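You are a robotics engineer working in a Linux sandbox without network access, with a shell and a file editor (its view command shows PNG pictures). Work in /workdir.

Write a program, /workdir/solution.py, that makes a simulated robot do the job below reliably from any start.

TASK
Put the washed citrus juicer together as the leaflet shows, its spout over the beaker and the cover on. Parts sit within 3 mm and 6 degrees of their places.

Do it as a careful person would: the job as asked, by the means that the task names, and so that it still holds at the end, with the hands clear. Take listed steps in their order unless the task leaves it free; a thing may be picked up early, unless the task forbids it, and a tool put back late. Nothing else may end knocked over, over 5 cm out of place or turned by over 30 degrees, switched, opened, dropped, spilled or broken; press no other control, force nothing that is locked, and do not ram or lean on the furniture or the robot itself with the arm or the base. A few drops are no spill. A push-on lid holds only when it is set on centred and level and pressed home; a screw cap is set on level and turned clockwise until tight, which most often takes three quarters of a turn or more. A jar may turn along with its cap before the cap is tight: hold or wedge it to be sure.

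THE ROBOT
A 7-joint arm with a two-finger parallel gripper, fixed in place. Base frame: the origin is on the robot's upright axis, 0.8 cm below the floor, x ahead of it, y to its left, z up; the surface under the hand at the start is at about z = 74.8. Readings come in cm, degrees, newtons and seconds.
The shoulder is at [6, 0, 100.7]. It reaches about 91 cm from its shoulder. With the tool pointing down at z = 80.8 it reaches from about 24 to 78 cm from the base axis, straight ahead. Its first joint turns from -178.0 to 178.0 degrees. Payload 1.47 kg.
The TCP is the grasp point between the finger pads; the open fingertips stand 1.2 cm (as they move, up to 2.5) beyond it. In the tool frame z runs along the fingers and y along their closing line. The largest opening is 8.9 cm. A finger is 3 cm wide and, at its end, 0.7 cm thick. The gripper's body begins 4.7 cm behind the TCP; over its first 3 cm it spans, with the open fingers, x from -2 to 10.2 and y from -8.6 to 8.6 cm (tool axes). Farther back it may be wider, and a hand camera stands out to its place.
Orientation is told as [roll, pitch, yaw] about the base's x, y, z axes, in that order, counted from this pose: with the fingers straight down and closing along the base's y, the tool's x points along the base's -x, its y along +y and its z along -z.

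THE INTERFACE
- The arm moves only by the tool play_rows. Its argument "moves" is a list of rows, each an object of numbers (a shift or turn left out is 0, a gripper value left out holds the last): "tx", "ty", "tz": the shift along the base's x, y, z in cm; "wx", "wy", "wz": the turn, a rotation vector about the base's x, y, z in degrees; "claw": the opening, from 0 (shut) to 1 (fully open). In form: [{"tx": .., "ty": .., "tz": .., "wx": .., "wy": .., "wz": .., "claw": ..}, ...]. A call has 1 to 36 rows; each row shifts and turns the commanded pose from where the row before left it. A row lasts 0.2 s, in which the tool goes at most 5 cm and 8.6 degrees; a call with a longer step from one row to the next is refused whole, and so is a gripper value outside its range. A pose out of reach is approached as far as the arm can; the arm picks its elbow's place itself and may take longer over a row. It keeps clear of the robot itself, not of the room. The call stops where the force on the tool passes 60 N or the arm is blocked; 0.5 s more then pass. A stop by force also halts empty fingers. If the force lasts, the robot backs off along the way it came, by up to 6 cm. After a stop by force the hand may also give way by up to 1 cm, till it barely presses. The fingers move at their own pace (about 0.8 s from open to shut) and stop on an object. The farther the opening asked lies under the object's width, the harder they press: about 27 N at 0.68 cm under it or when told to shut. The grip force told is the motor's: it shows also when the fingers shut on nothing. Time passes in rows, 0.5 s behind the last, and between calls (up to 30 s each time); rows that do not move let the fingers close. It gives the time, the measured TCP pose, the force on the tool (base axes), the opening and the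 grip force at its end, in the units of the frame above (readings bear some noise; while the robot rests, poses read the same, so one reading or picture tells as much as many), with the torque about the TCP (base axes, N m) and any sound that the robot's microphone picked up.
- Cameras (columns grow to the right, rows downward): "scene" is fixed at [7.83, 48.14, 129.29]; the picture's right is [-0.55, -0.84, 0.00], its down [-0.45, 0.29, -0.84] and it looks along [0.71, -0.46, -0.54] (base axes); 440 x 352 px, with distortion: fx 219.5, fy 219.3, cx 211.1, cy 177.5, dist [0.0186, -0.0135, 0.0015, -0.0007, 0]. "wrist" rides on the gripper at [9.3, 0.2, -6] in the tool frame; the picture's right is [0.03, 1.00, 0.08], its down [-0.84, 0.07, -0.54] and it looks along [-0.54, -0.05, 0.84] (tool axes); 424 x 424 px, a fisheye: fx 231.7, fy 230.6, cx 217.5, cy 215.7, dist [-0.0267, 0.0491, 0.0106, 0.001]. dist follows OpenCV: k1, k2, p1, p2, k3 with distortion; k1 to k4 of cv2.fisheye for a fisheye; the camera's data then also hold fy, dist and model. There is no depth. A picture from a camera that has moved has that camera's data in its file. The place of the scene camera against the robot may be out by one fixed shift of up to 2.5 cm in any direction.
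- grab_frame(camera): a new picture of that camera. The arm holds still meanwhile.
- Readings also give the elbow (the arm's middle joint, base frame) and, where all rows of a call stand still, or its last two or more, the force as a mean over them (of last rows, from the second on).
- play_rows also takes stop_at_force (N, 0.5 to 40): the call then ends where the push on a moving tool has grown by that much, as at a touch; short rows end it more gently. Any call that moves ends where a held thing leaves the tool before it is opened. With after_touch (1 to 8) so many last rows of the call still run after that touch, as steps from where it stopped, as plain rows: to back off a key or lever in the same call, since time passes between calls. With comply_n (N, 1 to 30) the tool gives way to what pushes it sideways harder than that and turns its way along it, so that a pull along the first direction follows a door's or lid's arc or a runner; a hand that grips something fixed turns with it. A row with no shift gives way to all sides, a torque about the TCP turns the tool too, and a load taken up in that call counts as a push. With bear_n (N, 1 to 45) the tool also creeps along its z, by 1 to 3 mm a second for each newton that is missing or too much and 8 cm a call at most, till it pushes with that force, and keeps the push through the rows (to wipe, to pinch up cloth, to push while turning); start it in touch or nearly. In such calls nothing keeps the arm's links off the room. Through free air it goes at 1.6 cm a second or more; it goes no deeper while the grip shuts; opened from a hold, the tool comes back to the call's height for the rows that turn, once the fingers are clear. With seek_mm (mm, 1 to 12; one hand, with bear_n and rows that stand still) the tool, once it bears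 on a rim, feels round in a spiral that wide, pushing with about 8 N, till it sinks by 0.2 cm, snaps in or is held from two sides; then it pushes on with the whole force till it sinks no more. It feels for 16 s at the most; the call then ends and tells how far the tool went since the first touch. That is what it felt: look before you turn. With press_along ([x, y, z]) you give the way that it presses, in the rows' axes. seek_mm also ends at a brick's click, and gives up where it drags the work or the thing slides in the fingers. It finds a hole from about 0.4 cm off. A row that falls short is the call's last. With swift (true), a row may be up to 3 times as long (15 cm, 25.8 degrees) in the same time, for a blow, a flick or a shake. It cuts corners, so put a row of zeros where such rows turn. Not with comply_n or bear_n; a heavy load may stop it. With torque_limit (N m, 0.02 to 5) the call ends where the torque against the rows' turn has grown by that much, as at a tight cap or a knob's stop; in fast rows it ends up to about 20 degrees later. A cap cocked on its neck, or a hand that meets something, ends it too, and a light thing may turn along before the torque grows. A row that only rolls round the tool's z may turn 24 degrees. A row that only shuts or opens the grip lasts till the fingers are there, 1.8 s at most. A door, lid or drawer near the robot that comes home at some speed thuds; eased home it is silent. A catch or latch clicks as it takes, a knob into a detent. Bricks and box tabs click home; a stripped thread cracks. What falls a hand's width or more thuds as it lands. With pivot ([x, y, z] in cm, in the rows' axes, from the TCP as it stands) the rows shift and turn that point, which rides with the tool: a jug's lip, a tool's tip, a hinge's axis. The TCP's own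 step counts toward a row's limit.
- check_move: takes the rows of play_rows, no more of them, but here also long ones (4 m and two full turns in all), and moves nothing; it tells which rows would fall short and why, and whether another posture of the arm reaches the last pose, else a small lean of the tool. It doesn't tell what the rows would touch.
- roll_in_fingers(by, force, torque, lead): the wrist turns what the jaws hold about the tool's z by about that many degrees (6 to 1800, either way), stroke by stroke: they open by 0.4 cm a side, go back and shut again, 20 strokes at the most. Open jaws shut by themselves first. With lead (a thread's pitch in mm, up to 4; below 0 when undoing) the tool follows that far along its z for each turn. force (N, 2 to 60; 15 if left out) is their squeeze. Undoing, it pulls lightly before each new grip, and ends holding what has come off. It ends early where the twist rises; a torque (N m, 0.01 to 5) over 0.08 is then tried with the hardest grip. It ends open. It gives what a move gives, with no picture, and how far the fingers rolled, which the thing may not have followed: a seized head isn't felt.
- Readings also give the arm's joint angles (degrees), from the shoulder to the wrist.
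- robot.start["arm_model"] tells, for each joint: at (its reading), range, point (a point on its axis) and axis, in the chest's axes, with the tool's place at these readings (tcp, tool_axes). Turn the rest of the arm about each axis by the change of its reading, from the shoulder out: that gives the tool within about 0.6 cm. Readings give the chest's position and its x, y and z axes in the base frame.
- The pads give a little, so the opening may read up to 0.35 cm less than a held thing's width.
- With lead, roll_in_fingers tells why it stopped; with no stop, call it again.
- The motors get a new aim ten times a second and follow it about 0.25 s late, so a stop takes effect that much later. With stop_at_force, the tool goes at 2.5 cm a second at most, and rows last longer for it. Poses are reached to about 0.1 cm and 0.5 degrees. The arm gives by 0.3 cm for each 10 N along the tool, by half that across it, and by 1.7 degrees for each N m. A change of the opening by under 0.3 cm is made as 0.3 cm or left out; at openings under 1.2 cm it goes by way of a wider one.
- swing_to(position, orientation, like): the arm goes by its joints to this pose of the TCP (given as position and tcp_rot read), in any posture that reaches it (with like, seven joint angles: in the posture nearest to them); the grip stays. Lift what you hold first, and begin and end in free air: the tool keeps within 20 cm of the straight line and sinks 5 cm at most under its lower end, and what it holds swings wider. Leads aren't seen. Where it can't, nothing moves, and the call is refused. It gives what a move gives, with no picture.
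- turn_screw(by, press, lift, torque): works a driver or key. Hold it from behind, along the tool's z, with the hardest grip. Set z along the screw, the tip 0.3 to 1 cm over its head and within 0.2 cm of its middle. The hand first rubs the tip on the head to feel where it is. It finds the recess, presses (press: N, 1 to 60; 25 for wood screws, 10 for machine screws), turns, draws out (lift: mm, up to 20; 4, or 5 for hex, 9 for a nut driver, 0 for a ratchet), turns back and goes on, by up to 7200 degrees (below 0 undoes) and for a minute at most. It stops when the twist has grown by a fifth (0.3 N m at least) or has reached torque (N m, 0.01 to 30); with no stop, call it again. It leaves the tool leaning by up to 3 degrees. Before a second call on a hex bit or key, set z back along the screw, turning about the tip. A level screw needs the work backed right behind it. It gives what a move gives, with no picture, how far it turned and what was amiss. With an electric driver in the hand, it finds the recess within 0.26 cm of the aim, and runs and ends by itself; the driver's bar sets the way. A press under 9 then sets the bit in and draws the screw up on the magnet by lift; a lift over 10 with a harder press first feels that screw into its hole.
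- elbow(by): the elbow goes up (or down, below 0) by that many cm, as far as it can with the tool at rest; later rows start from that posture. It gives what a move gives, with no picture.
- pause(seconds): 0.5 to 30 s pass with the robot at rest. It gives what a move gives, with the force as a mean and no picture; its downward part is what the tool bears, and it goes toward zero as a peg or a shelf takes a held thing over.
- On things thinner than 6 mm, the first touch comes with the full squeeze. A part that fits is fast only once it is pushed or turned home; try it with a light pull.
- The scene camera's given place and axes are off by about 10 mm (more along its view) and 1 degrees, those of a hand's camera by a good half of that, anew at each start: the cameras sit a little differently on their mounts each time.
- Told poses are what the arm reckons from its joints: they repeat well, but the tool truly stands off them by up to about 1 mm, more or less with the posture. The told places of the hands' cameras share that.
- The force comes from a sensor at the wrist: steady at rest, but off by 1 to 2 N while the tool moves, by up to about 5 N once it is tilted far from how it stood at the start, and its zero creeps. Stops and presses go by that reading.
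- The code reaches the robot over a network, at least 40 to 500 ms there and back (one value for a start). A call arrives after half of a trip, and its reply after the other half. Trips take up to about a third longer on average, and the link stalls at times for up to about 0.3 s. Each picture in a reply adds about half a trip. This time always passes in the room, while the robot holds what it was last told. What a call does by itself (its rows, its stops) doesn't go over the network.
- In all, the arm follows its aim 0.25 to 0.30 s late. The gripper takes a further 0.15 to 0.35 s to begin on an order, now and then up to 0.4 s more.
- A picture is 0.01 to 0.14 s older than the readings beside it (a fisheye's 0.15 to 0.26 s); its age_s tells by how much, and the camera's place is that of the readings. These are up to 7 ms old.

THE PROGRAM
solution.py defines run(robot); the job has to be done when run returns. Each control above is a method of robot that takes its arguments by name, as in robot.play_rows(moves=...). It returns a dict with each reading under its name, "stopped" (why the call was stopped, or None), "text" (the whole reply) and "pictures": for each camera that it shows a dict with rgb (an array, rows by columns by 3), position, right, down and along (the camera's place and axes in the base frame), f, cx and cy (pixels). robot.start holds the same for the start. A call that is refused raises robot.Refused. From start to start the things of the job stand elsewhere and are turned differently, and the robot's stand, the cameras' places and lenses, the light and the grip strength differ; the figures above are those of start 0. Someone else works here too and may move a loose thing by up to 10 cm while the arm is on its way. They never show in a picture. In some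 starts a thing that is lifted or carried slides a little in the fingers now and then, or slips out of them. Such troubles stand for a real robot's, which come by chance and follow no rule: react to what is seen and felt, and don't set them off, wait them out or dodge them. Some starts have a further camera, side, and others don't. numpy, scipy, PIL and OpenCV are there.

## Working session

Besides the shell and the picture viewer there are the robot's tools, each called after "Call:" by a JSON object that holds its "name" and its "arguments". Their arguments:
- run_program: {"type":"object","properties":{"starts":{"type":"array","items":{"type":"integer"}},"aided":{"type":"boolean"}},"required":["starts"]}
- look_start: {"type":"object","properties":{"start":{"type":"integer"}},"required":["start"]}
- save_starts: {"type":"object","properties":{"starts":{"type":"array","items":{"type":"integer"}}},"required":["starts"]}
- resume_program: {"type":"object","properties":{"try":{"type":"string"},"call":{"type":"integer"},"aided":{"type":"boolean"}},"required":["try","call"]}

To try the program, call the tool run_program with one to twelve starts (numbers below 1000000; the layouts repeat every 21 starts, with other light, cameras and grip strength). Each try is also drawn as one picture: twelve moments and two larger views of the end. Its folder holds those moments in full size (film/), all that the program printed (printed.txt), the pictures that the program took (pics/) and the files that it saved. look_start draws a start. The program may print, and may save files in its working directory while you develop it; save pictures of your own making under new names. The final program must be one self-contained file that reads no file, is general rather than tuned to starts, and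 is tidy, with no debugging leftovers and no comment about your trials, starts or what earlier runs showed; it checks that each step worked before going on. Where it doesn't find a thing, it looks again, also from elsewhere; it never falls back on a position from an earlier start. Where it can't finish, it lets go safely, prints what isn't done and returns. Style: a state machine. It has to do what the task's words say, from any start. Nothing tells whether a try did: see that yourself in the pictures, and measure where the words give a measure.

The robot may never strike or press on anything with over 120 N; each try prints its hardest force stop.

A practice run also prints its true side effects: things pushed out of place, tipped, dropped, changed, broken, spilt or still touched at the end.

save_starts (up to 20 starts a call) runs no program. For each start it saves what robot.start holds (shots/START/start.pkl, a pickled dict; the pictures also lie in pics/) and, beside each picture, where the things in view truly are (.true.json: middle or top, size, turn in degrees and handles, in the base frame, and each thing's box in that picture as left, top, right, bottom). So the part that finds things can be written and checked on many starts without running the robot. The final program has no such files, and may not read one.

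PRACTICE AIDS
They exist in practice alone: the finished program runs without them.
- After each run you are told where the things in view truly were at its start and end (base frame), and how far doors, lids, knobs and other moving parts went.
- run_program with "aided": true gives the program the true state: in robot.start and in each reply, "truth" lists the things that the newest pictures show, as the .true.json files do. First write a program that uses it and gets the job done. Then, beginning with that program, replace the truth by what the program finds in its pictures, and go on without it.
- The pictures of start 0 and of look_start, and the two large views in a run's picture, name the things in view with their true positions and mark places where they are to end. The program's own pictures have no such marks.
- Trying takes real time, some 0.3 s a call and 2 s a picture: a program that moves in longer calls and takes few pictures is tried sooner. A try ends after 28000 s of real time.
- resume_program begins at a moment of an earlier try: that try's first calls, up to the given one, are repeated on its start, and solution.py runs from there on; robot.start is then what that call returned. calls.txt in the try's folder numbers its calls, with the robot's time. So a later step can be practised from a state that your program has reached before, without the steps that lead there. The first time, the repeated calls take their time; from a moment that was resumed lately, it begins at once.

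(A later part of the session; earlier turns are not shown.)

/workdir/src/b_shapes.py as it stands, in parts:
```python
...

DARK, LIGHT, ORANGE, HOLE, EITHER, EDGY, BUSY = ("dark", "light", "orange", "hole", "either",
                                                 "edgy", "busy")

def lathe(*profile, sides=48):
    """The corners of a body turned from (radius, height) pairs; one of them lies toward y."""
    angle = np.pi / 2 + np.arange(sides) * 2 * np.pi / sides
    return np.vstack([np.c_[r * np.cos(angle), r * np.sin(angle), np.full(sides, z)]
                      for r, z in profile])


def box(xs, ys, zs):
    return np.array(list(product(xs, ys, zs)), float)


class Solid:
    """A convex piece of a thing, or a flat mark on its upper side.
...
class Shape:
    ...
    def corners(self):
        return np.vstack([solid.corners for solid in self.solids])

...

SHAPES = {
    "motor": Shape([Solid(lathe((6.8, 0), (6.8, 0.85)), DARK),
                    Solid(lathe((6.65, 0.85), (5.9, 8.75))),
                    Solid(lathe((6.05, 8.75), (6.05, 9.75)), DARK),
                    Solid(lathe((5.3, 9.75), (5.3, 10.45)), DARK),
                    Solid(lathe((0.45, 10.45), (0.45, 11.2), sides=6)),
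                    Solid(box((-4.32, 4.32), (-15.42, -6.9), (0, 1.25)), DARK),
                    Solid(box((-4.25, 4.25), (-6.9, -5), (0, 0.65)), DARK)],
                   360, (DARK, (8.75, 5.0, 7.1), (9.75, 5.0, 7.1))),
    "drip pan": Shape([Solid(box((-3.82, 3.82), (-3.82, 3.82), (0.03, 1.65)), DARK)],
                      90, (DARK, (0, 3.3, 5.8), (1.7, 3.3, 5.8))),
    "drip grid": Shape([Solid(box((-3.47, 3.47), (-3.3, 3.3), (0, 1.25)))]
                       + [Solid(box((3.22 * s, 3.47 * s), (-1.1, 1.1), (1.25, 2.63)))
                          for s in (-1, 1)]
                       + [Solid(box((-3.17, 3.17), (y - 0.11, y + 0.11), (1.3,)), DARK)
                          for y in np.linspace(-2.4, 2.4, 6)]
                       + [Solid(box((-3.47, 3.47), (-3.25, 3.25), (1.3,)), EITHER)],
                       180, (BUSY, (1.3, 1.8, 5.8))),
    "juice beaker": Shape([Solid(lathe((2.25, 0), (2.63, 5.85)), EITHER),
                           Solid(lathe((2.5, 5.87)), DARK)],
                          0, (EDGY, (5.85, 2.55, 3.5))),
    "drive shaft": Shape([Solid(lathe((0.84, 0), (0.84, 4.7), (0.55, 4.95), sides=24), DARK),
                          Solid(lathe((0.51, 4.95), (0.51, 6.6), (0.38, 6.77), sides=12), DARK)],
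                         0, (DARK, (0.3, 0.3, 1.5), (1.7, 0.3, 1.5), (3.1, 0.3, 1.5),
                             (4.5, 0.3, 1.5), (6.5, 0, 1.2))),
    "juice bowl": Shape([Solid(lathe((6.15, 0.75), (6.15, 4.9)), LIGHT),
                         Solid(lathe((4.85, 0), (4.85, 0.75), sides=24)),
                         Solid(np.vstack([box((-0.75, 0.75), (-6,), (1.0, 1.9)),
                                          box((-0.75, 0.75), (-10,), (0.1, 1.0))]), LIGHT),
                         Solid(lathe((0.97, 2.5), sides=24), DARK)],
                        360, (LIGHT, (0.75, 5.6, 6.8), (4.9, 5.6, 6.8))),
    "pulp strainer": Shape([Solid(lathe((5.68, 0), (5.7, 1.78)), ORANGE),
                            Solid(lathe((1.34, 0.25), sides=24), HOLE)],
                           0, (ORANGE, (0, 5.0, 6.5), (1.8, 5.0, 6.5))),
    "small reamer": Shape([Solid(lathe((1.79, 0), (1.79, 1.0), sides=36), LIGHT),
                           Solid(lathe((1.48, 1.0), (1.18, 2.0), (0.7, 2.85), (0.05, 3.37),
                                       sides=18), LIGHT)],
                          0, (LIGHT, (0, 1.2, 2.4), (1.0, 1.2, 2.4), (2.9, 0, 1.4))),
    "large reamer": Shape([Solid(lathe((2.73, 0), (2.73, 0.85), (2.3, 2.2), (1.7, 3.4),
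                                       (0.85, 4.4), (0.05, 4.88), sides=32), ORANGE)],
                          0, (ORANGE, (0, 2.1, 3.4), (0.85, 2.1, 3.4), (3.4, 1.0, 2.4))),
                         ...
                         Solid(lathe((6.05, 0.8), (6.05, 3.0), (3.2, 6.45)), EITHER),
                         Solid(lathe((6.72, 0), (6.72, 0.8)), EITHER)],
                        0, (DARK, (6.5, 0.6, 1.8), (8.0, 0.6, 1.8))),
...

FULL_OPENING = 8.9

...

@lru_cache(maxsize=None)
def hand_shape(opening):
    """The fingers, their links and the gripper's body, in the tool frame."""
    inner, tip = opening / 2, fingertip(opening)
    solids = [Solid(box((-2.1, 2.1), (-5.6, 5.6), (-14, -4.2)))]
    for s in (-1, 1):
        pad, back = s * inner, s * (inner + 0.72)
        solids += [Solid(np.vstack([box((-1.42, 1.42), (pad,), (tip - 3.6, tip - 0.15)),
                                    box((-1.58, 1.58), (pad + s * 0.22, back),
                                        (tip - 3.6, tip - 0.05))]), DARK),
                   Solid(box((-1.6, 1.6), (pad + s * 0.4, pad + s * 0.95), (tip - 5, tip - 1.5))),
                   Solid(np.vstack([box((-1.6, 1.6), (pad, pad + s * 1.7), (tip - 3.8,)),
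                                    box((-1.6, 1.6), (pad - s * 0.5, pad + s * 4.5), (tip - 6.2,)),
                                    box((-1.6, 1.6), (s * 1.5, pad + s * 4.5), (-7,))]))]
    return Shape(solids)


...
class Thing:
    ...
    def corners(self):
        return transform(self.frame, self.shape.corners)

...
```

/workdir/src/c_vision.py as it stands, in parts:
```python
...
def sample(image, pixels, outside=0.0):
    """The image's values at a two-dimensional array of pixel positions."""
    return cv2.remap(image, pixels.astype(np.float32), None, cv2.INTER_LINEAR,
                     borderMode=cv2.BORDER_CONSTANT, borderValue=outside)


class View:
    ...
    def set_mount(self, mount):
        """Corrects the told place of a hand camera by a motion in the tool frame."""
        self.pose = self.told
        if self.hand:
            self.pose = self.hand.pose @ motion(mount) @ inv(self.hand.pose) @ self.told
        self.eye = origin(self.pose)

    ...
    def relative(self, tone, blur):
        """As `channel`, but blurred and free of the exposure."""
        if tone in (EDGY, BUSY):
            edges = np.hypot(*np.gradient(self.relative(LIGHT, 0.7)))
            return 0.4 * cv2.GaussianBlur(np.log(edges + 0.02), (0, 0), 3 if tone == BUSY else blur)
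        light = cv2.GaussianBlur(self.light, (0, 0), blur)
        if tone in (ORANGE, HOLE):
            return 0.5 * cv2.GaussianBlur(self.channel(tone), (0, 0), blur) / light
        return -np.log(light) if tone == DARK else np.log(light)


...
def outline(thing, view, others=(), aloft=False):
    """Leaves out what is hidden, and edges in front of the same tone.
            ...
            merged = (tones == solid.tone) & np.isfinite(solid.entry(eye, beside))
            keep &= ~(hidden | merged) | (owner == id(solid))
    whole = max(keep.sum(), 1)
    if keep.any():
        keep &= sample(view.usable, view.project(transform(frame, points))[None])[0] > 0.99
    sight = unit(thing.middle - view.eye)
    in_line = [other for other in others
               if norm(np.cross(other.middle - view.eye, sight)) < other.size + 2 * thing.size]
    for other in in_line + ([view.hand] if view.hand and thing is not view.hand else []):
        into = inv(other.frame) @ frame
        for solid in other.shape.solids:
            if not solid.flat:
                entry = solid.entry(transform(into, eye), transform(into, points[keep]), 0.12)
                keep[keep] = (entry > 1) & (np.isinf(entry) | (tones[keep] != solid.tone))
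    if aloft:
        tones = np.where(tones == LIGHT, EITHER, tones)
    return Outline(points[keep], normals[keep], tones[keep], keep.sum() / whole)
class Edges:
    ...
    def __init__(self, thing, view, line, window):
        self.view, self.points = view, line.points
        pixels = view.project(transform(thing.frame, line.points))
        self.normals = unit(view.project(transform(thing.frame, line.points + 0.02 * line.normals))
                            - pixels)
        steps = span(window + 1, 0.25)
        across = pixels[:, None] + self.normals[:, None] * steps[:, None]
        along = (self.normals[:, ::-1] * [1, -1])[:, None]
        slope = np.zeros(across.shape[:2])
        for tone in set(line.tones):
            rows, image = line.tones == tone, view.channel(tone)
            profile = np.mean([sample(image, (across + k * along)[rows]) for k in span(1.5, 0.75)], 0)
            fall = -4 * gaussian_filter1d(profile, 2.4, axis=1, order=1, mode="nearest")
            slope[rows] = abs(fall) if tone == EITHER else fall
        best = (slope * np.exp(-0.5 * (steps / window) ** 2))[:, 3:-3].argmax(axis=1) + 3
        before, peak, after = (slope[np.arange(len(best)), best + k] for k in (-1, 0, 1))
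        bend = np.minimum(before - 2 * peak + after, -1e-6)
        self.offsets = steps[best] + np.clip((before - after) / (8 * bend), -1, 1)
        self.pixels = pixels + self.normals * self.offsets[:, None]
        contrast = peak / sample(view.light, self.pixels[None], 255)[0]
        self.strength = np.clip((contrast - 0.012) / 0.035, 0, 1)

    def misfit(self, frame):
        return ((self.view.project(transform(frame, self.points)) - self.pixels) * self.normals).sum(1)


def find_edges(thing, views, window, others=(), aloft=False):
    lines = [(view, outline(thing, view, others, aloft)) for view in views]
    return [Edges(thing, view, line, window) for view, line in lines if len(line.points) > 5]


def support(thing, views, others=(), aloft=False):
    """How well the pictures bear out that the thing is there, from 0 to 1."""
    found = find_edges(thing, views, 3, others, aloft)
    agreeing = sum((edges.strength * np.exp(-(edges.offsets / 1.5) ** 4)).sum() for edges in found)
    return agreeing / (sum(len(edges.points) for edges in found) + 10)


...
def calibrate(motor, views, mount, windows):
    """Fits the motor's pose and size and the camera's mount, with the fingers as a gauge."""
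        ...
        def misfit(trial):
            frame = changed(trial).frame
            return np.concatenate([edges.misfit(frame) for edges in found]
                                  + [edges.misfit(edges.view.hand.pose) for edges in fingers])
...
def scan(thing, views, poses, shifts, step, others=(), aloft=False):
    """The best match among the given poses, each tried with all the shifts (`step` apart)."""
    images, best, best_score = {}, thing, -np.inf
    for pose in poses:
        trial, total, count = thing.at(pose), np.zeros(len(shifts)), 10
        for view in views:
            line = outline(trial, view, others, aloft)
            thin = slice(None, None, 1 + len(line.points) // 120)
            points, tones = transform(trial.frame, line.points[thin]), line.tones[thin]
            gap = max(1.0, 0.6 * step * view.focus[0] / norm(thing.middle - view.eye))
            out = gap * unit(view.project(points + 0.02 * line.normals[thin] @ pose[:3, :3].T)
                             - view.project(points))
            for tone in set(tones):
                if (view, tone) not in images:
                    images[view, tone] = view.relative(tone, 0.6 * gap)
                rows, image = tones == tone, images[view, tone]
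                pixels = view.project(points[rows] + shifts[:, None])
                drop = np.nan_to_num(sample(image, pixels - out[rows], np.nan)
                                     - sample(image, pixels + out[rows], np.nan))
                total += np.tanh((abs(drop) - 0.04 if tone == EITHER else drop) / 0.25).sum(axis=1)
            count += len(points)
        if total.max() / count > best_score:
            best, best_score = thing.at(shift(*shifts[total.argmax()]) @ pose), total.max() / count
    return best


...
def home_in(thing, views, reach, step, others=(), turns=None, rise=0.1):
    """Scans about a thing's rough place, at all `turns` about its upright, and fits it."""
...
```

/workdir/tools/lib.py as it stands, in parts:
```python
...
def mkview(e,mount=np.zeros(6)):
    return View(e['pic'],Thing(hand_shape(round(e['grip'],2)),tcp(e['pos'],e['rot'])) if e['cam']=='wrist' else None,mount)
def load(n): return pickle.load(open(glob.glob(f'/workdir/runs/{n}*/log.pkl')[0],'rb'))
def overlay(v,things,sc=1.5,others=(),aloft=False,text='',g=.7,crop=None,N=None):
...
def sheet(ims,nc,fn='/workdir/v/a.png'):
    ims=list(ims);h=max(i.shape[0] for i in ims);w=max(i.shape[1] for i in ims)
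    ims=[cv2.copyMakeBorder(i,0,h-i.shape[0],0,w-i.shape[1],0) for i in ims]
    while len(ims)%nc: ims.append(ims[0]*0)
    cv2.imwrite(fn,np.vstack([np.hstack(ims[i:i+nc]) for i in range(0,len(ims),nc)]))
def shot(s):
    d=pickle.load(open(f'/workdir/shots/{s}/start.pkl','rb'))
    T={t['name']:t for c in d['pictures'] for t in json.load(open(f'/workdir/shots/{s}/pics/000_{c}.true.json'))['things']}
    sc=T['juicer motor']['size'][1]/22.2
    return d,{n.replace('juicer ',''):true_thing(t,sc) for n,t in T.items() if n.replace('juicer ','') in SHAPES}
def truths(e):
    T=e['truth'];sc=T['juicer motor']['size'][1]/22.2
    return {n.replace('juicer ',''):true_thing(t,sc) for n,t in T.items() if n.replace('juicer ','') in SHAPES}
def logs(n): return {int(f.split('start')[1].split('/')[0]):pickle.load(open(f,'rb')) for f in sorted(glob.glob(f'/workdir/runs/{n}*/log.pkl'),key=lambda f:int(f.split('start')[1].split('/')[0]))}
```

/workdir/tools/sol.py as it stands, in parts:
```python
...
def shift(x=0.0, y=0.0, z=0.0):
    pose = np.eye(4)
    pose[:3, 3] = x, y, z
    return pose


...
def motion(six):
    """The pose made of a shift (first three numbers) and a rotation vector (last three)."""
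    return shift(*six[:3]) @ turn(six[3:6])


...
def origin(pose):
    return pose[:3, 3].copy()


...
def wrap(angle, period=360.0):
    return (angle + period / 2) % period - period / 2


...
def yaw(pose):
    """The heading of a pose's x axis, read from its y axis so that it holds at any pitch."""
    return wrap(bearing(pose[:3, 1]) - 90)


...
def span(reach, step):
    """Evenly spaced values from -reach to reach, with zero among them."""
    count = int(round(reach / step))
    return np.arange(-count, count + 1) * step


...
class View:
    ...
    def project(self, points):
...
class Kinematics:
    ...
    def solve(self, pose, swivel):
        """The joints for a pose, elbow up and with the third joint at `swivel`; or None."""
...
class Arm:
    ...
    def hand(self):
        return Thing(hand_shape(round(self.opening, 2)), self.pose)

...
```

View /workdir/v/a.png

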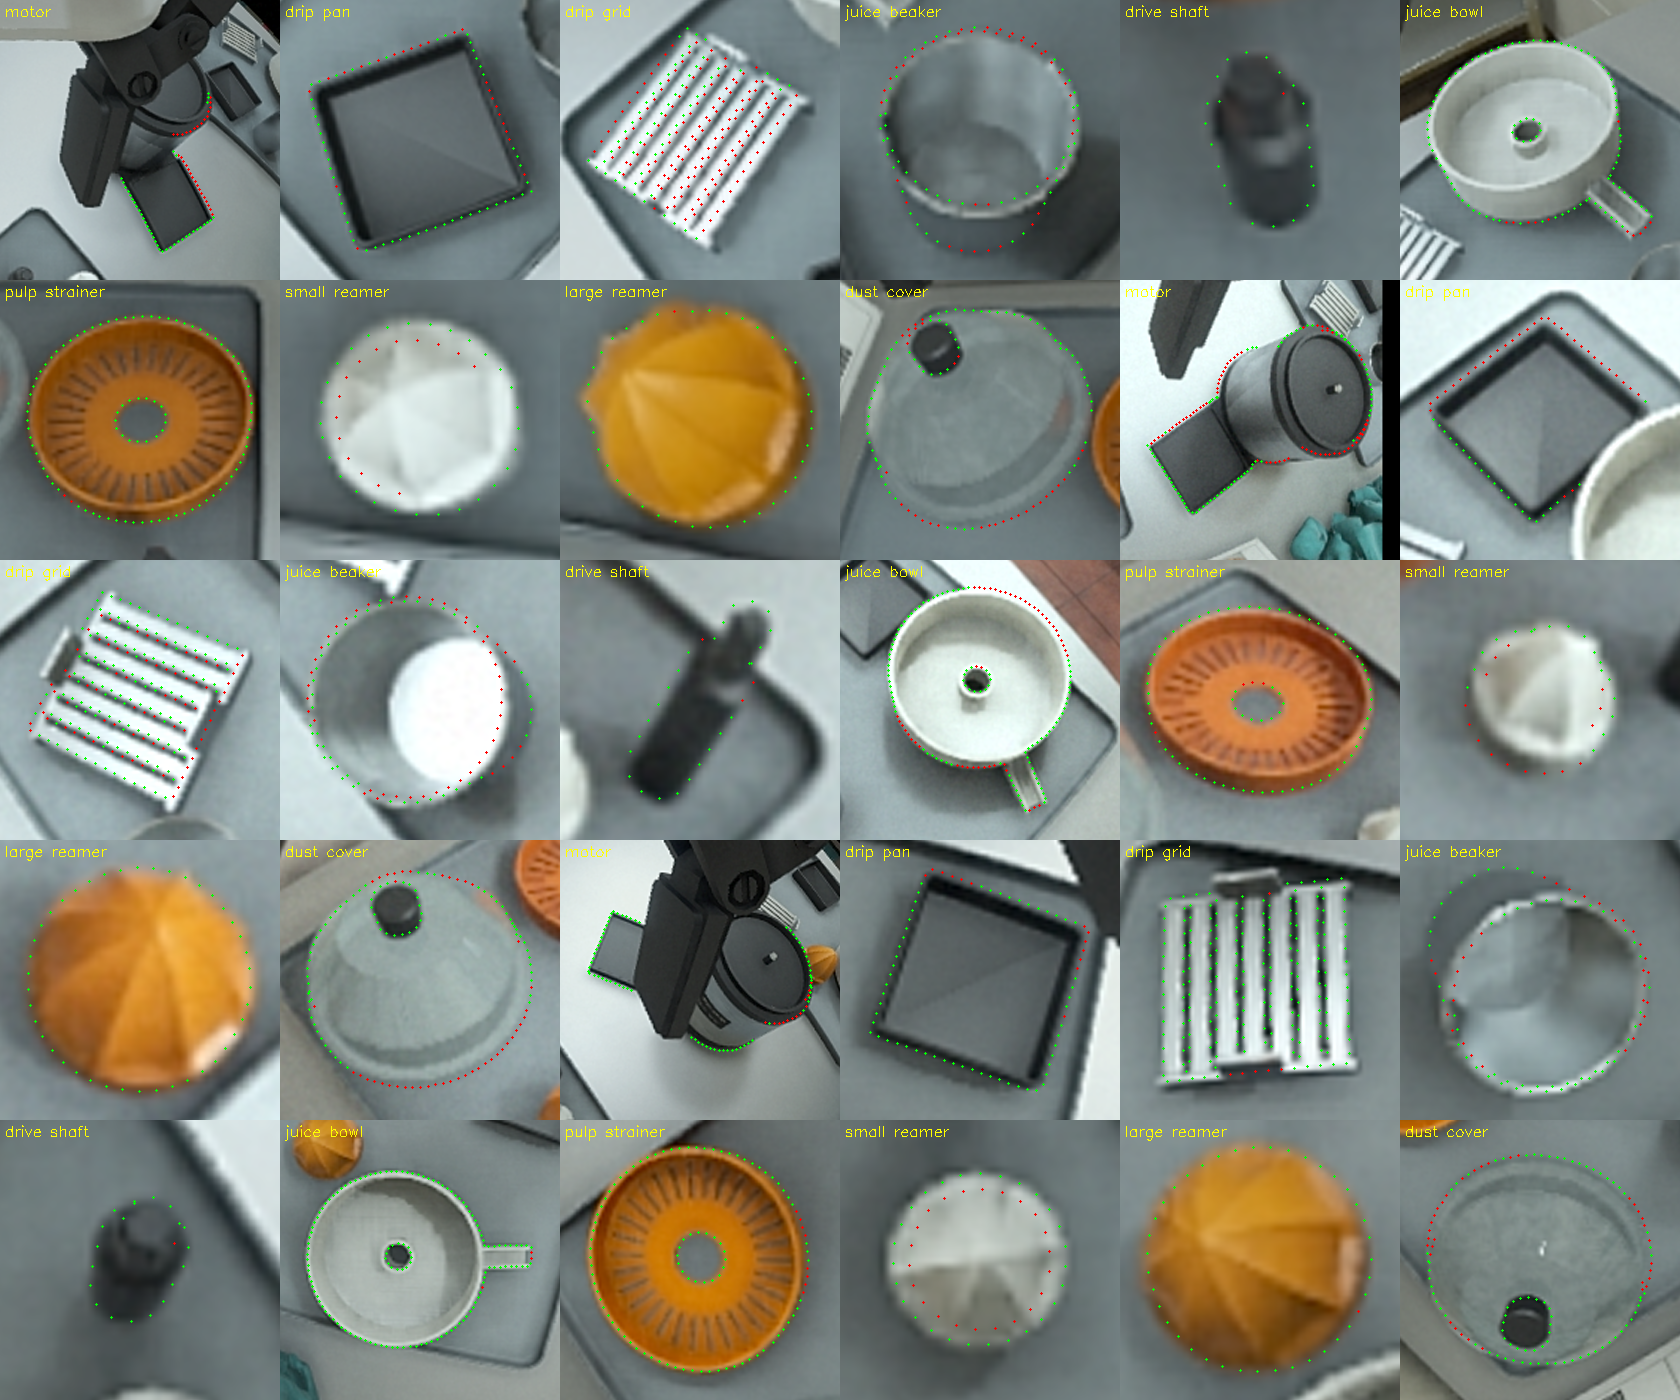

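```bash
cd /workdir && python - <<'E'
import re
f='src/b_shapes.py';s=open(f).read()
s=s.replace('''DARK, LIGHT, ORANGE, HOLE, EITHER, EDGY, BUSY = ("dark", "light", "orange", "hole", "either",
                                                 "edgy", "busy")''','''DARK, LIGHT, EITHER = "dark", "light", "darker or lighter"
ORANGE, HOLE = "orange", "a hole in orange"
GLINT, BUSY = "a thin bright line", "full of edges"''')
s=s.replace('''                           Solid(lathe((2.5, 5.87)), DARK)],
                          0, (EDGY, (5.85, 2.55, 3.5))),''','''                           Solid(lathe((2.55, 5.85)), GLINT)],
                          0, (GLINT, (5.85, 2.55, 3.5))),''')
s=s.replace('''Shape([Solid(lathe((1.79, 0), (1.79, 1.0), sides=36), LIGHT),
                           Solid(lathe((1.48, 1.0), (1.18, 2.0), (0.7, 2.85), (0.05, 3.37),
                                       sides=18), LIGHT)],''','''Shape([Solid(lathe((1.79, 0), (1.79, 1.0), (0.7, 2.85), (0.05, 3.37),
                                       sides=32), LIGHT)],''')
open(f,'w').write(s)
f='src/c_vision.py';s=open(f).read()
s=s.replace('''        if tone in (EDGY, BUSY):
            edges = np.hypot(*np.gradient(self.relative(LIGHT, 0.7)))
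            return 0.4 * cv2.GaussianBlur(np.log(edges + 0.02), (0, 0), 3 if tone == BUSY else blur)
''','''        if tone == BUSY:
            edges = np.hypot(*np.gradient(self.relative(LIGHT, 0.7)))
            return 0.4 * cv2.GaussianBlur(np.log(edges + 0.02), (0, 0), 3)
        if tone == GLINT:
            lines = cv2.morphologyEx(self.relative(LIGHT, 0.7), cv2.MORPH_TOPHAT, np.ones((5, 5)))
            return 0.4 * cv2.GaussianBlur(np.log(lines + 0.03), (0, 0), blur)
''')
s=s.replace('''            fall = -4 * gaussian_filter1d(profile, 2.4, axis=1, order=1, mode="nearest")
''','''            fall = -4 * gaussian_filter1d(profile, 2.4, axis=1, order=1, mode="nearest")
            if tone == GLINT:
                fall = np.minimum(np.roll(fall, -4, axis=1), -np.roll(fall, 4, axis=1))
''')
s=s.replace('''sample(image, pixels - out[rows], np.nan)''','''sample(image, pixels - out[rows] * (tone != GLINT), np.nan)''')
open(f,'w').write(s)
E
cat > tools/shapefit.py <<'E'
"""joint fit of shape literals; usage: shapefit.py RUN [write]"""
from lib import *
import re,sol
SRC=open('/workdir/src/b_shapes.py').read()
spans={}
for n in SHAPES:
    i=SRC.index('"%s": Shape('%n)+len(n)+10;j=i+re.search(r'\],\n\s+(0|90|180|360), \(',SRC[i:]).start()+1;spans[n]=(i,j)
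i=SRC.index('        pad, back =');spans['hand']=(i,SRC.index('DARK',i))
FL=re.compile(r'\d+\.\d+')
keys=[(n,l) for n,(i,j) in spans.items() for l in dict.fromkeys(FL.findall(SRC[i:j]))]
val0=np.array([float(l) for n,l in keys]);val=val0.copy();ix={k:i for i,k in enumerate(keys)}
def text(n,v,fmt='%.5f'): i,j=spans[n];return FL.sub(lambda m:fmt%v[ix[n,m.group()]],SRC[i:j])
def build(n,v,op=8.88):
    if n=='hand':
        a=SRC.index('def hand_shape');b=SRC.index('@lru_cache',a);g=dict(vars(sol));exec(SRC[a:spans[n][0]]+text(n,v)+SRC[spans[n][1]:b],g);return g['hand_shape'](op)
    return Shape(eval('('+text(n,v)+')',vars(sol)),SHAPES[n].period)
C=pickle.load(open('/workdir/v/cal.pkl','rb'));D=[];N=len(keys)
for s,L in logs(sys.argv[1]).items():
    if s==15 and len(sys.argv)>3:continue
    E=[e for e in L if e['cam']=='wrist' and e['truth']['juicer motor']['centre']==L[-1]['truth']['juicer motor']['centre'] and ('cal' in e['tag'] or 'over' in e['tag'] or 'near' in e['tag'])]
    T=truths(L[-1]);x=np.zeros(8+4*len(T));x[:6]=C[s][2]
    D.append(dict(s=s,E=E,V=[mkview(e) for e in E],T=T,x=x,o=N));N+=len(x)
def place(t,sh,x,k): return Thing(sh,t.pose@motion([*x[8+4*k:11+4*k],0,0,x[11+4*k]]),t.scale+x[6])
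for win in (5,3,3,2,2,2):
    SH={n:build(n,val) for n in spans};PS={k:build(k[0],val+.01*np.eye(len(val))[i]) for k,i in ix.items()}
    H=np.zeros((N,N));g=np.zeros(N);stat={}
    pr=np.zeros(N);cur=np.zeros(N);pr[:len(val)]=1/.04**2;cur[:len(val)]=val-val0
    for d in D:
        x=d['x'];o=d['o'];pr[o:o+len(x)]=4/np.array([1,1,1,1,1,1,.001,.3]+[.04,.04,.02,.3]*len(d['T']))**2;cur[o:o+len(x)]=x
        TT={n:place(t,SH[n],x,k) for k,(n,t) in enumerate(d['T'].items())}
        for v in d['V']:
            v.set_mount(x[:6]);v.hand.shape=SH['hand']
            for k,(n,t) in enumerate(list(TT.items())+[('hand',v.hand)]):
                if norm(t.middle-v.eye)>42:continue
                for e in find_edges(t,[v],win,[u for u in TT.values() if u is not t] if n!='hand' else ()):
                    ln=outline(t,v,[u for u in TT.values() if u is not t] if n!='hand' else ())
                    sg=(ln.tones==LIGHT)*1.-(ln.tones==DARK);r0=e.misfit(t.frame);r=r0+sg*x[7];cols=[o+7];J=[sg]
                    for i in range(6):
                        v.set_mount(x[:6]+1e-3*np.eye(6)[i]);J.append((e.misfit(t.frame)-r0)/1e-3);cols.append(o+i)
                    v.set_mount(x[:6])
                    if n!='hand':
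                        for i in (6,*range(8+4*k,12+4*k)):
                            J.append((e.misfit(place(d['T'][n],SH[n],x+1e-3*np.eye(len(x))[i],k).frame)-r0)/1e-3);cols.append(o+i)
                    sup=lambda sh:np.array([(ln.normals@so.corners.T).max(1) for so in sh.solids])
                    h=sup(SH[n]);own=(abs(h-(ln.points*ln.normals).sum(1))+np.array([ln.tones!=so.tone for so in SH[n].solids])).argmin(0)
                    e.points=ln.points+.01*ln.normals;rate=(e.misfit(t.frame)-r0)/.01
                    for kk,i in ix.items():
                        if kk[0]==n: J.append(rate*(sup(PS[kk])-h)[own,np.arange(len(own))]/.01);cols.append(i)
                    J=np.array(J);w=e.strength/(1+(r/(.3*win))**2)*(.3 if n=='hand' else 1)
                    H[np.ix_(cols,cols)]+=(J*w)@J.T;g[cols]+=(J*w)@r
                    for j in set(own):stat.setdefault((n,int(j)),[]).append(np.c_[r,e.strength][own==j])
    st=-np.linalg.solve(H+np.diag(pr),g+pr*cur);val+=st[:len(val)]
    for d in D:d['x']+=st[d['o']:d['o']+len(d['x'])]
for n in spans:
    print(n,' '.join('%s>%.2f'%(l,val[ix[m,l]]) for m,l in keys if m==n and abs(val[ix[m,l]]-float(l))>.006),'|',' '.join('%d:%.2f/%.2f'%(j,np.median(abs(np.vstack(a)[:,0])),np.vstack(a)[:,1].mean()) for (m,j),a in sorted(stat.items()) if m==n))
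for d in D:print(d['s'],d['x'][:6],'s %.3f bias %.2f'%tuple(d['x'][6:8]),'dz',d['x'][10::4]);C[d['s']]=(None,None,d['x'][:6])
pickle.dump(C,open('/workdir/v/cal2.pkl','wb'))
if len(sys.argv)>2 and sys.argv[2]=='write':
    out=SRC
    for n,(i,j) in sorted(spans.items(),key=lambda a:-a[1][0]):out=out[:i]+text(n,val,'%.2f')+out[j:]
    open('/workdir/src/b_shapes.py','w').write(out)
E
time python tools/shapefit.py 013 no 1
```

```text
motor 6.8>6.71 0.85>1.00 8.75>8.79 6.05>6.23 9.75>9.81 5.3>6.22 10.45>9.83 4.32>4.25 15.42>15.34 6.9>7.00 1.25>1.18 4.25>4.24 | 0:0.49/1.00 2:0.15/0.99 3:0.20/0.99 5:0.22/1.00 6:0.27/1.00
drip pan 3.82>3.75 0.03>-0.04 1.65>1.46 | 0:0.29/0.99
drip grid 3.47>3.50 3.17>3.15 0.11>0.16 1.3>0.91 2.4>2.43 3.25>3.27 | 3:0.16/0.98 4:0.15/1.00 5:0.14/1.00 6:0.15/1.00 7:0.15/0.99 8:0.14/1.00 9:0.21/1.00
juice beaker 2.25>2.27 2.63>2.54 5.85>5.74 2.55>2.58 | 0:0.55/0.97 1:0.73/0.52
drive shaft 0.84>0.80 4.7>4.69 0.55>0.54 4.95>4.94 0.51>0.49 6.6>6.54 0.38>0.34 6.77>6.73 | 0:0.20/1.00 1:0.41/0.97
juice bowl 6.15>6.10 0.75>0.92 4.9>4.96 1.0>0.97 1.9>1.89 0.1>0.12 0.97>0.91 2.5>2.47 | 0:0.29/0.98 2:0.44/0.98 3:0.18/1.00
pulp strainer 5.68>5.64 5.7>5.74 1.78>1.77 1.34>1.31 0.25>0.20 | 0:0.21/1.00 1:0.18/1.00
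small reamer 1.0>1.16 0.7>0.76 2.85>2.88 | 0:0.41/0.99
large reamer 2.73>2.72 0.85>1.00 2.3>2.36 2.2>2.21 1.7>1.71 4.4>4.34 | 0:0.36/1.00
dust cover 1.15>1.14 6.5>6.43 8.0>7.87 6.05>6.09 0.8>0.87 3.0>3.09 3.2>3.21 6.72>6.49 | 0:0.28/1.00 1:0.58/0.79 2:0.89/0.83
hand 0.72>0.77 3.6>3.70 0.15>0.09 1.58>1.48 0.05>0.08 | 1:0.36/0.98 4:0.30/0.98
1 [-0.15  0.54  0.6  -0.06  0.08  0.13] s 0.001 bias -0.14 dz [ 0.02  0.    0.   -0.01 -0.    0.01  0.    0.    0.    0.  ]
2 [ 0.34  0.13 -0.16 -0.33  0.15 -0.51] s 0.000 bias -0.08 dz [ 0.02  0.    0.01  0.   -0.    0.   -0.01  0.   -0.   -0.  ]
4 [-0.26 -0.03 -0.21 -0.18  0.28  0.46] s -0.000 bias 0.03 dz [-0.   -0.   -0.    0.   -0.    0.01  0.    0.    0.01  0.  ]
5 [-0.13  0.33  0.35 -0.06 -0.28  0.36] s -0.000 bias -0.02 dz [-0.02  0.01 -0.01  0.    0.    0.01  0.    0.    0.    0.  ]
7 [ 0.01 -0.08 -0.4  -0.78 -0.38  0.3 ] s 0.000 bias -0.07 dz [-0.    0.   -0.01 -0.   -0.    0.01 -0.    0.    0.    0.  ]
8 [ 0.12  0.02 -0.36 -0.33 -0.13 -0.47] s -0.001 bias -0.10 dz [ 0.02 -0.   -0.01 -0.   -0.    0.    0.    0.    0.   -0.  ]
10 [-0.32  0.2   1.09 -0.28 -0.17  0.35] s -0.000 bias -0.05 dz [ 0.01 -0.    0.01  0.   -0.    0.01 -0.    0.    0.    0.01]
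11 [-0.88 -0.16  0.69 -0.33 -0.26 -0.69] s -0.001 bias -0.08 dz [ 0.01 -0.01 -0.01  0.01  0.   -0.    0.01  0.   -0.    0.  ]
12 [ 0.01  0.13 -0.06 -0.27 -0.15  0.11] s -0.001 bias -0.00 dz [ 0.01  0.   -0.   -0.   -0.    0.01 -0.01  0.    0.   -0.  ]
13 [-0.08  0.12  0.06 -0.14  0.76 -0.47] s -0.000 bias -0.08 dz [ 0.   -0.01 -0.01 -0.01 -0.    0.   -0.   -0.   -0.   -0.  ]
16 [ 0.51 -0.17 -0.08 -0.46  0.01 -0.17] s 0.000 bias -0.06 dz [ 0.02 -0.01  0.   -0.   -0.    0.   -0.    0.    0.    0.  ]
real	0m27.828s
user	0m27.392s
sys	0m0.628s
```

```bash
cd /workdir && python - <<'E'
f='src/b_shapes.py';s=open(f).read()
s=s.replace("lathe((6.8, 0), (6.8, 0.85))","lathe((6.8, 0), (6.7, 0.85))").replace("lathe((6.05, 8.75), (6.05, 9.75))","lathe((6.23, 8.79), (6.23, 9.82))").replace("(5.3, 9.75), (5.3, 10.45)), DARK","(5.3, 9.8), (5.3, 10.45)), DARK")
s=s.replace("lathe((2.55, 5.85))","lathe((2.58, 5.84))").replace("(1.3,)","(0.91,)").replace("y - 0.11, y + 0.11","y - 0.16, y + 0.16").replace("(-3.3, 3.3), (0, 1.25)","(-3.3, 3.3), (0, 0.88)").replace("(1.25, 2.63)","(0.88, 2.63)").replace("(BUSY, (1.3,","(BUSY, (0.9,").replace("(0.03, 1.65)","(0, 1.65)")
s=s.replace("(1.79, 1.0), (0.7, 2.85)","(1.78, 1.0), (1.4, 2.0), (0.76, 2.85)").replace("lathe((6.72, 0), (6.72, 0.8))","lathe((6.72, 0), (6.6, 0.75))")
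open(f,'w').write(s)
E
cp v/cal2.pkl v/cal.pkl; python tools/shapefit.py 013 no 1 | head -11
cat > tools/t2.py <<'E'
from lib import *
ims=[]
for r in ('005','006','007'):
  L=load(r)
  for e in L:
    if e['cam']!='wrist' or 'juicer motor' not in e['truth']:continue
    T=truths(e);v=mkview(e);v.told=v.told
    for n in ('dust cover','juice beaker','small reamer','drip grid'):
        t=T[n];uv=v.project(t.middle);d=norm(v.eye-t.middle)
        if d<24 and sample(v.beside_hand,uv[None,None])[0,0]>.5: ims.append((n,d,overlay(v,[],crop=t,N=270,text='%s %.0f'%(r,d))))
ims.sort(key=lambda a:a[:2]);o=[]
for n in ('dust cover','juice beaker','small reamer','drip grid'):
    a=[i[2] for i in ims if i[0]==n][:6];o+=a+[a[0]*0]*(6-len(a))
sheet(o,6)
E
python tools/t2.py
```

```text
motor 6.8>6.63 6.7>6.81 0.85>0.99 8.79>8.82 5.3>6.19 9.8>9.78 10.45>9.89 4.32>4.25 15.42>15.34 6.9>7.00 1.25>1.20 4.25>4.23 0.65>0.66 | 0:0.26/1.00 2:0.16/0.99 3:0.87/0.99 5:0.23/1.00 6:0.28/1.00
drip pan 3.82>3.76 1.65>1.47 | 0:0.28/0.99
drip grid 3.47>3.50 3.17>3.16 2.4>2.43 3.25>3.27 | 3:0.15/0.98 4:0.14/1.00 5:0.14/1.00 6:0.15/1.00 7:0.14/0.99 8:0.14/1.00 9:0.22/1.00
juice beaker 2.25>2.27 2.63>2.55 5.85>5.73 5.84>5.77 | 0:0.54/0.97 1:0.73/0.52
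drive shaft 0.84>0.80 0.51>0.49 6.6>6.54 0.38>0.34 6.77>6.74 | 0:0.20/1.00 1:0.42/0.97
juice bowl 6.15>6.10 0.75>0.92 4.9>4.97 1.0>0.97 0.1>0.12 0.97>0.91 2.5>2.48 | 0:0.29/0.98 2:0.44/0.98 3:0.18/1.00
pulp strainer 5.68>5.64 5.7>5.75 1.34>1.32 0.25>0.21 | 0:0.21/1.00 1:0.18/1.00
small reamer 1.79>1.56 1.78>1.82 1.0>1.07 0.76>0.77 2.85>2.86 | 0:0.33/0.99
large reamer 2.73>2.72 0.85>1.01 2.3>2.37 1.7>1.71 4.4>4.35 | 0:0.36/1.00
dust cover 1.15>1.14 6.5>6.44 8.0>7.88 6.05>6.10 3.0>3.11 6.45>6.44 6.72>6.28 0.75>0.88 | 0:0.25/1.00 1:0.53/0.80 2:0.39/0.83
hand 0.72>0.78 3.6>3.72 0.15>0.11 1.58>1.47 0.05>0.08 | 1:0.35/0.98 4:0.30/0.98
```

View /workdir/v/a.png

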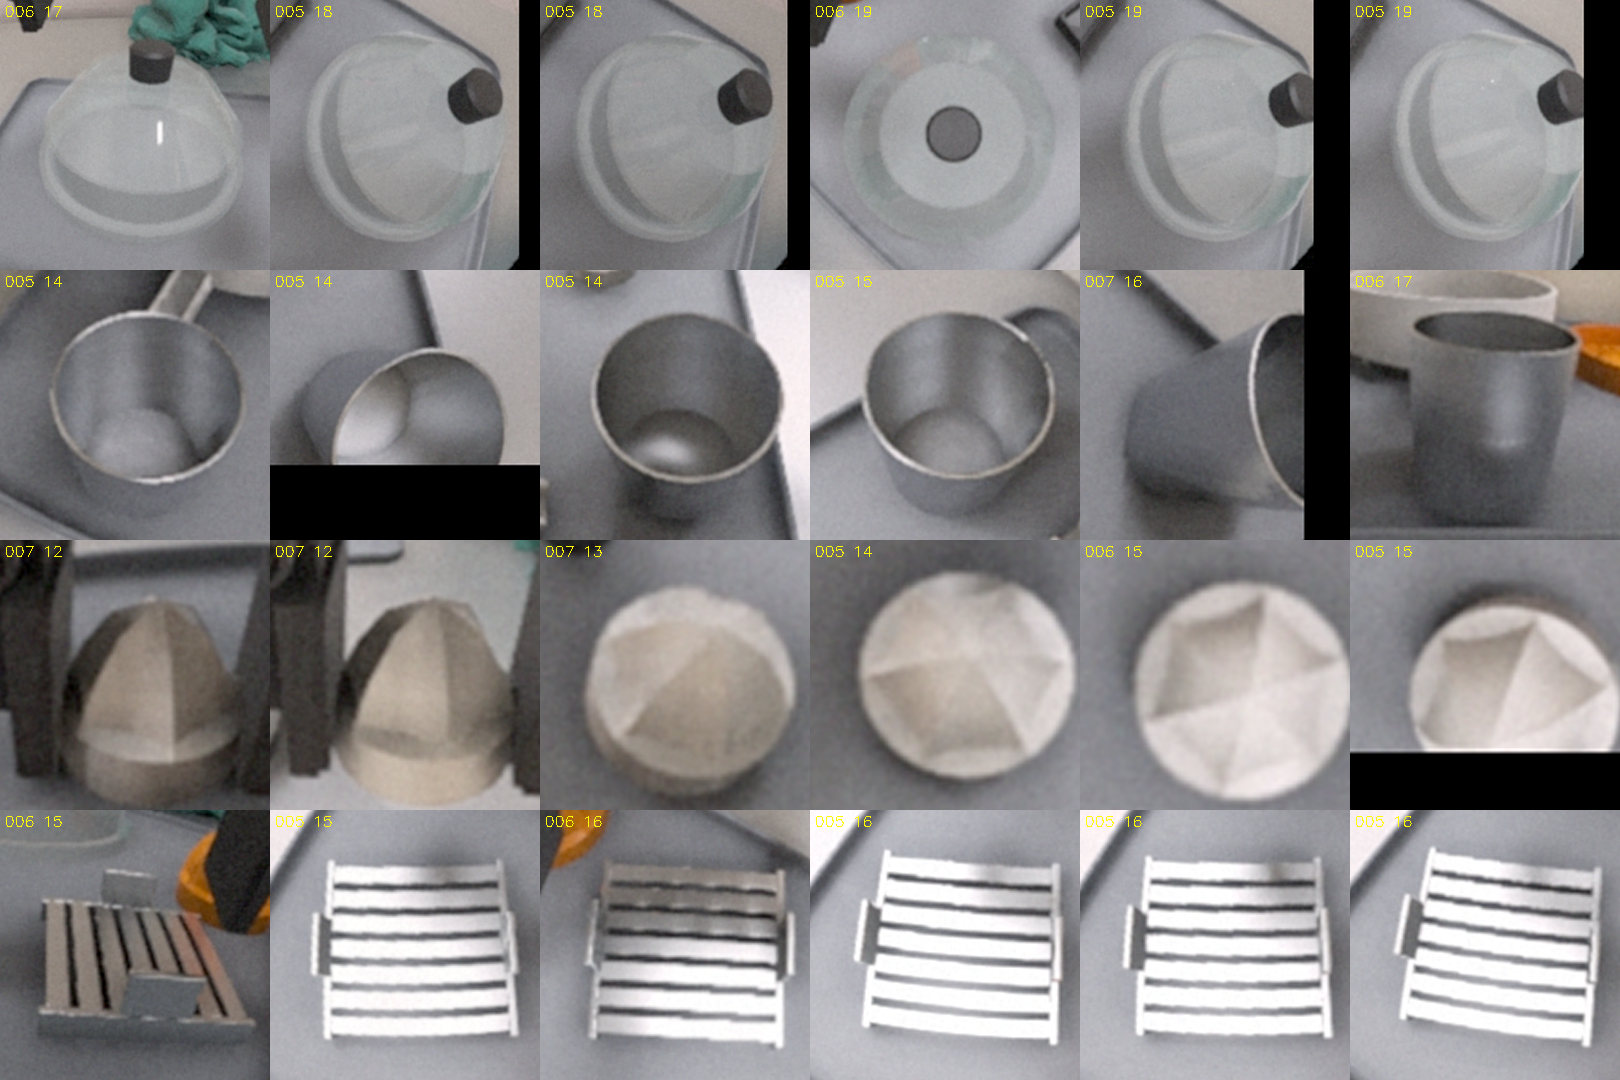

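```bash
cd /workdir && python - <<'E'
f='src/b_shapes.py';s=open(f).read()
a=s.index('SHAPES = {');b=s.index('FULL_OPENING')
s=s[:a]+'''SHAPES = {
    "motor": Shape([Solid(lathe((6.66, 0), (6.81, 0.98)), DARK),
                    Solid(lathe((6.65, 0.98), (5.9, 8.8))),
                    Solid(lathe((6.23, 8.8), (6.23, 9.83)), DARK),
                    Solid(lathe((5.3, 9.83), (5.3, 10.35))),
                    Solid(lathe((0.45, 10.35), (0.45, 11.2), sides=6)),
                    Solid(box((-4.25, 4.25), (-15.35, -7.0), (0, 1.2)), DARK),
                    Solid(box((-4.25, 4.25), (-7.0, -5), (0, 0.65)), DARK)],
                   360, (DARK, (8.8, 5.0, 7.2), (9.8, 5.0, 7.2))),
    "drip pan": Shape([Solid(box((-3.77, 3.77), (-3.77, 3.77), (0, 1.52)), DARK)],
                      90, (DARK, (0, 3.3, 5.8), (1.5, 3.3, 5.8))),
    "drip grid": Shape([Solid(box((-3.49, 3.49), (-3.3, 3.3), (0, 0.88)))]
                       + [Solid(box((3.22 * s, 3.49 * s), (-1.1, 1.1), (0.88, 2.63)))
                          for s in (-1, 1)]
                       + [Solid(box((-3.16, 3.16), (y - 0.16, y + 0.16), (0.91,)), DARK)
                          for y in np.linspace(-2.43, 2.43, 6)]
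                       + [Solid(box((-3.49, 3.49), (-3.27, 3.27), (0.91,)), EITHER)],
                       180, (BUSY, (0.9, 1.8, 5.8))),
    "juice beaker": Shape([Solid(lathe((2.27, 0), (2.58, 5.78)), EITHER),
                           Solid(lathe((2.57, 5.8)), GLINT)],
                          0, (GLINT, (5.8, 2.55, 3.5))),
    "drive shaft": Shape([Solid(lathe((0.81, 0), (0.81, 4.7), (0.55, 4.95), sides=24), DARK),
                          Solid(lathe((0.5, 4.95), (0.5, 6.55), (0.35, 6.75), sides=12), DARK)],
                         0, (DARK, (0.3, 0.3, 1.5), (1.7, 0.3, 1.5), (3.1, 0.3, 1.5),
                             (4.5, 0.3, 1.5), (6.5, 0, 1.2))),
    "juice bowl": Shape([Solid(lathe((6.11, 0.88), (6.11, 4.95)), LIGHT),
                         Solid(lathe((4.85, 0), (4.85, 0.88), sides=24)),
                         Solid(np.vstack([box((-0.75, 0.75), (-6,), (1.0, 1.9)),
                                          box((-0.75, 0.75), (-10.0,), (0.1, 0.98))]), LIGHT),
                         Solid(lathe((0.91, 2.48), sides=24), DARK)],
                        360, (LIGHT, (0.9, 5.6, 6.8), (4.9, 5.6, 6.8))),
    "pulp strainer": Shape([Solid(lathe((5.65, 0), (5.74, 1.78)), ORANGE),
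                            Solid(lathe((1.32, 0.21), sides=24), HOLE)],
                           0, (ORANGE, (0, 5.0, 6.5), (1.8, 5.0, 6.5))),
    "small reamer": Shape([Solid(lathe((1.72, 0), (1.8, 1.05), (1.4, 2.0), (0.77, 2.86),
                                       (0.05, 3.37), sides=32), LIGHT)],
                          0, (LIGHT, (0, 1.2, 2.4), (1.0, 1.2, 2.4), (2.9, 0, 1.4))),
    "large reamer": Shape([Solid(lathe((2.72, 0), (2.72, 1.0), (2.37, 2.2), (1.71, 3.4),
                                       (0.85, 4.35), (0.05, 4.88), sides=32), ORANGE)],
                          0, (ORANGE, (0, 2.1, 3.4), (1.0, 2.1, 3.4), (3.4, 1.0, 2.4))),
    "dust cover": Shape([Solid(lathe((1.14, 6.45), (1.14, 7.9), sides=24), DARK),
                         Solid(lathe((6.1, 0.88), (6.1, 3.1), (3.2, 6.44)), EITHER),
                         Solid(lathe((6.35, 0), (6.62, 0.88)), EITHER)],
                        0, (DARK, (6.5, 0.6, 1.8), (7.9, 0.6, 1.8))),
}

'''+s[b:]
s=s.replace("inner + 0.72","inner + 0.77").replace("(tip - 3.6, tip - 0.15)","(tip - 3.7, tip - 0.11)").replace("(tip - 3.6, tip - 0.05)","(tip - 3.7, tip - 0.08)").replace("(-1.58, 1.58)","(-1.47, 1.47)")
open(f,'w').write(s)
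f='src/c_vision.py';s=open(f).read()
s+='''
def rough_mount(views):
    """The shift of the camera on its mount that brings the fingers to where they are seen."""
    found = []
    for view in views:
        shifts = box(*[span(1.8, 0.2)] * 3) @ view.hand.pose[:3, :3].T
        seen = scan(view.hand, [view], [view.hand.pose], shifts, 0.2)
        found.append(origin(inv(seen.pose) @ view.hand.pose))
    return np.r_[np.median(found, axis=0), 0, 0, 0]

'''
s=s.replace("view.hand and thing is not view.hand","view.hand and thing.shape is not view.hand.shape")
open(f,'w').write(s)
E
cat > tools/t4.py <<'E'
from lib import *
A=logs('013')
for sel in ([0,1,2,3,4],[0,1,3,4],[0,1,4],[0,1,3,4,5,8]):
  rng=np.random.default_rng(0);ims=[];out={};R=[]
  for s,L in A.items():
    E=[L[2+i] for i in sel]
    if s==7:E=[L[i] for i in (5,6,7,10,13)]
    tm=truths(E[0])['motor'];V=[mkview(e) for e in E];t0=time.time()
    m=Thing(SHAPES['motor'],shift(*(origin(tm.pose)+rng.uniform(-1,1,3)*[2,2,1])),1.03)
    m0=rough_mount(V[:3])
    for v in V:v.set_mount(m0)
    m=home_in(m,V[:2],3,.5,turns=np.arange(0,360,10),rise=2)
    m,mount=calibrate(m,V,m0,(10,7,5,4,3,2,2,2))
    out[s]=(m.pose,m.scale,mount);R.append([*(origin(m.pose)-origin(tm.pose)),wrap(yaw(m.pose)-yaw(tm.pose)),100*(m.scale-tm.scale)])
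    if len(sel)==5:print(s,np.array(R[-1]),'mount',mount,m0[:3],'sup',np.array([support(m,[v]) for v in V]),np.array([support(v.hand,[v]) for v in V]).mean().round(2),'%.1f'%(time.time()-t0))
  print(sel,np.mean(R,0),np.std(R,0),np.abs(R).max(0))
  if len(sel)==5:pickle.dump(out,open('v/cal.pkl','wb'))
E
python tools/t4.py
```

```text
1 [ 0.07  0.05  0.16  0.61 -0.11] mount [-0.13  0.53  0.53 -0.11 -0.04 -0.11] [0.  0.6 0.6] sup [0.92 0.93 0.76 0.95 0.94] 0.84 0.8
2 [-0.02  0.01  0.18 -0.39 -0.48] mount [ 0.34  0.13 -0.18 -0.32  0.   -0.45] [ 0.4  0.2 -0.2] sup [0.91 0.87 0.88 0.95 0.94] 0.85 0.8
4 [ 0.12  0.    0.08 -0.36 -0.55] mount [-0.26 -0.04 -0.21 -0.21  0.19  0.6 ] [-0.2  0.  -0.2] sup [0.91 0.94 0.8  0.95 0.94] 0.84 0.8
5 [-0.01 -0.08 -0.    0.4  -0.14] mount [-0.11  0.33  0.33 -0.05 -0.35  0.38] [-0.2  0.4  0.4] sup [0.93 0.93 0.89 0.95 0.94] 0.86 0.8
7 [ 0.02 -0.   -0.07 -0.35  0.14] mount [-0.   -0.09 -0.38 -0.83 -0.39  0.23] [ 0.  -0.2 -0.2] sup [0.95 0.94 0.8  0.   0.91] 0.86 0.7
8 [-0.01 -0.01  0.27 -0.13 -0.93] mount [ 0.13  0.02 -0.37 -0.34 -0.41 -0.47] [ 0.2  0.  -0.4] sup [0.92 0.89 0.8  0.9  0.93] 0.8 0.7
10 [-0.02  0.08  0.08  0.11 -0.24] mount [-0.3   0.19  1.06 -0.32 -0.26  0.16] [-0.2  0.2  1. ] sup [0.93 0.91 0.85 0.95 0.93] 0.83 0.8
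11 [-0.01 -0.14  0.11  0.02 -0.38] mount [-0.87 -0.17  0.67 -0.38 -0.35 -0.83] [-0.8 -0.2  0.8] sup [0.93 0.92 0.89 0.95 0.94] 0.83 0.7
12 [ 0.01  0.02  0.17 -0.46 -0.88] mount [-0.    0.13 -0.05 -0.24 -0.28  0.18] [0.  0.2 0. ] sup [0.91 0.92 0.79 0.95 0.92] 0.85 0.7
13 [-0.02 -0.06  0.08 -0.53 -0.45] mount [-0.08  0.11  0.08 -0.22  0.64 -0.37] [-0.   0.2  0.2] sup [0.94 0.92 0.91 0.95 0.89] 0.83 0.7
15 [-0.03  0.05  0.06  0.34 -0.07] mount [ 0.54 -0.66  0.67 -0.01 -0.17 -0.11] [ 0.6 -0.6  0.8] sup [0.93 0.89 0.81 0.95 0.94] 0.81 0.7
16 [ 0.09 -0.01  0.06 -0.35 -0.07] mount [ 0.53 -0.18 -0.11 -0.55 -0.08 -0.19] [ 0.4 -0.2  0. ] sup [0.94 0.92 0.81 0.95 0.92] 0.83 0.7
[0, 1, 2, 3, 4] [ 0.02 -0.01  0.1  -0.09 -0.34] [0.05 0.06 0.08 0.36 0.32] [0.12 0.14 0.27 0.61 0.93]
[0, 1, 3, 4] [ 0.02 -0.01  0.08 -0.1  -0.28] [0.05 0.06 0.09 0.37 0.33] [0.13 0.14 0.25 0.63 0.88]
[0, 1, 4] [ 0.01 -0.01  0.09 -0.1  -0.31] [0.05 0.06 0.07 0.38 0.31] [0.13 0.13 0.2  0.7  0.79]
[0, 1, 3, 4, 5, 8] [ 0.02  0.   -0.01 -0.11  0.08] [0.05 0.06 0.05 0.31 0.14] [0.13 0.13 0.09 0.53 0.37]
```

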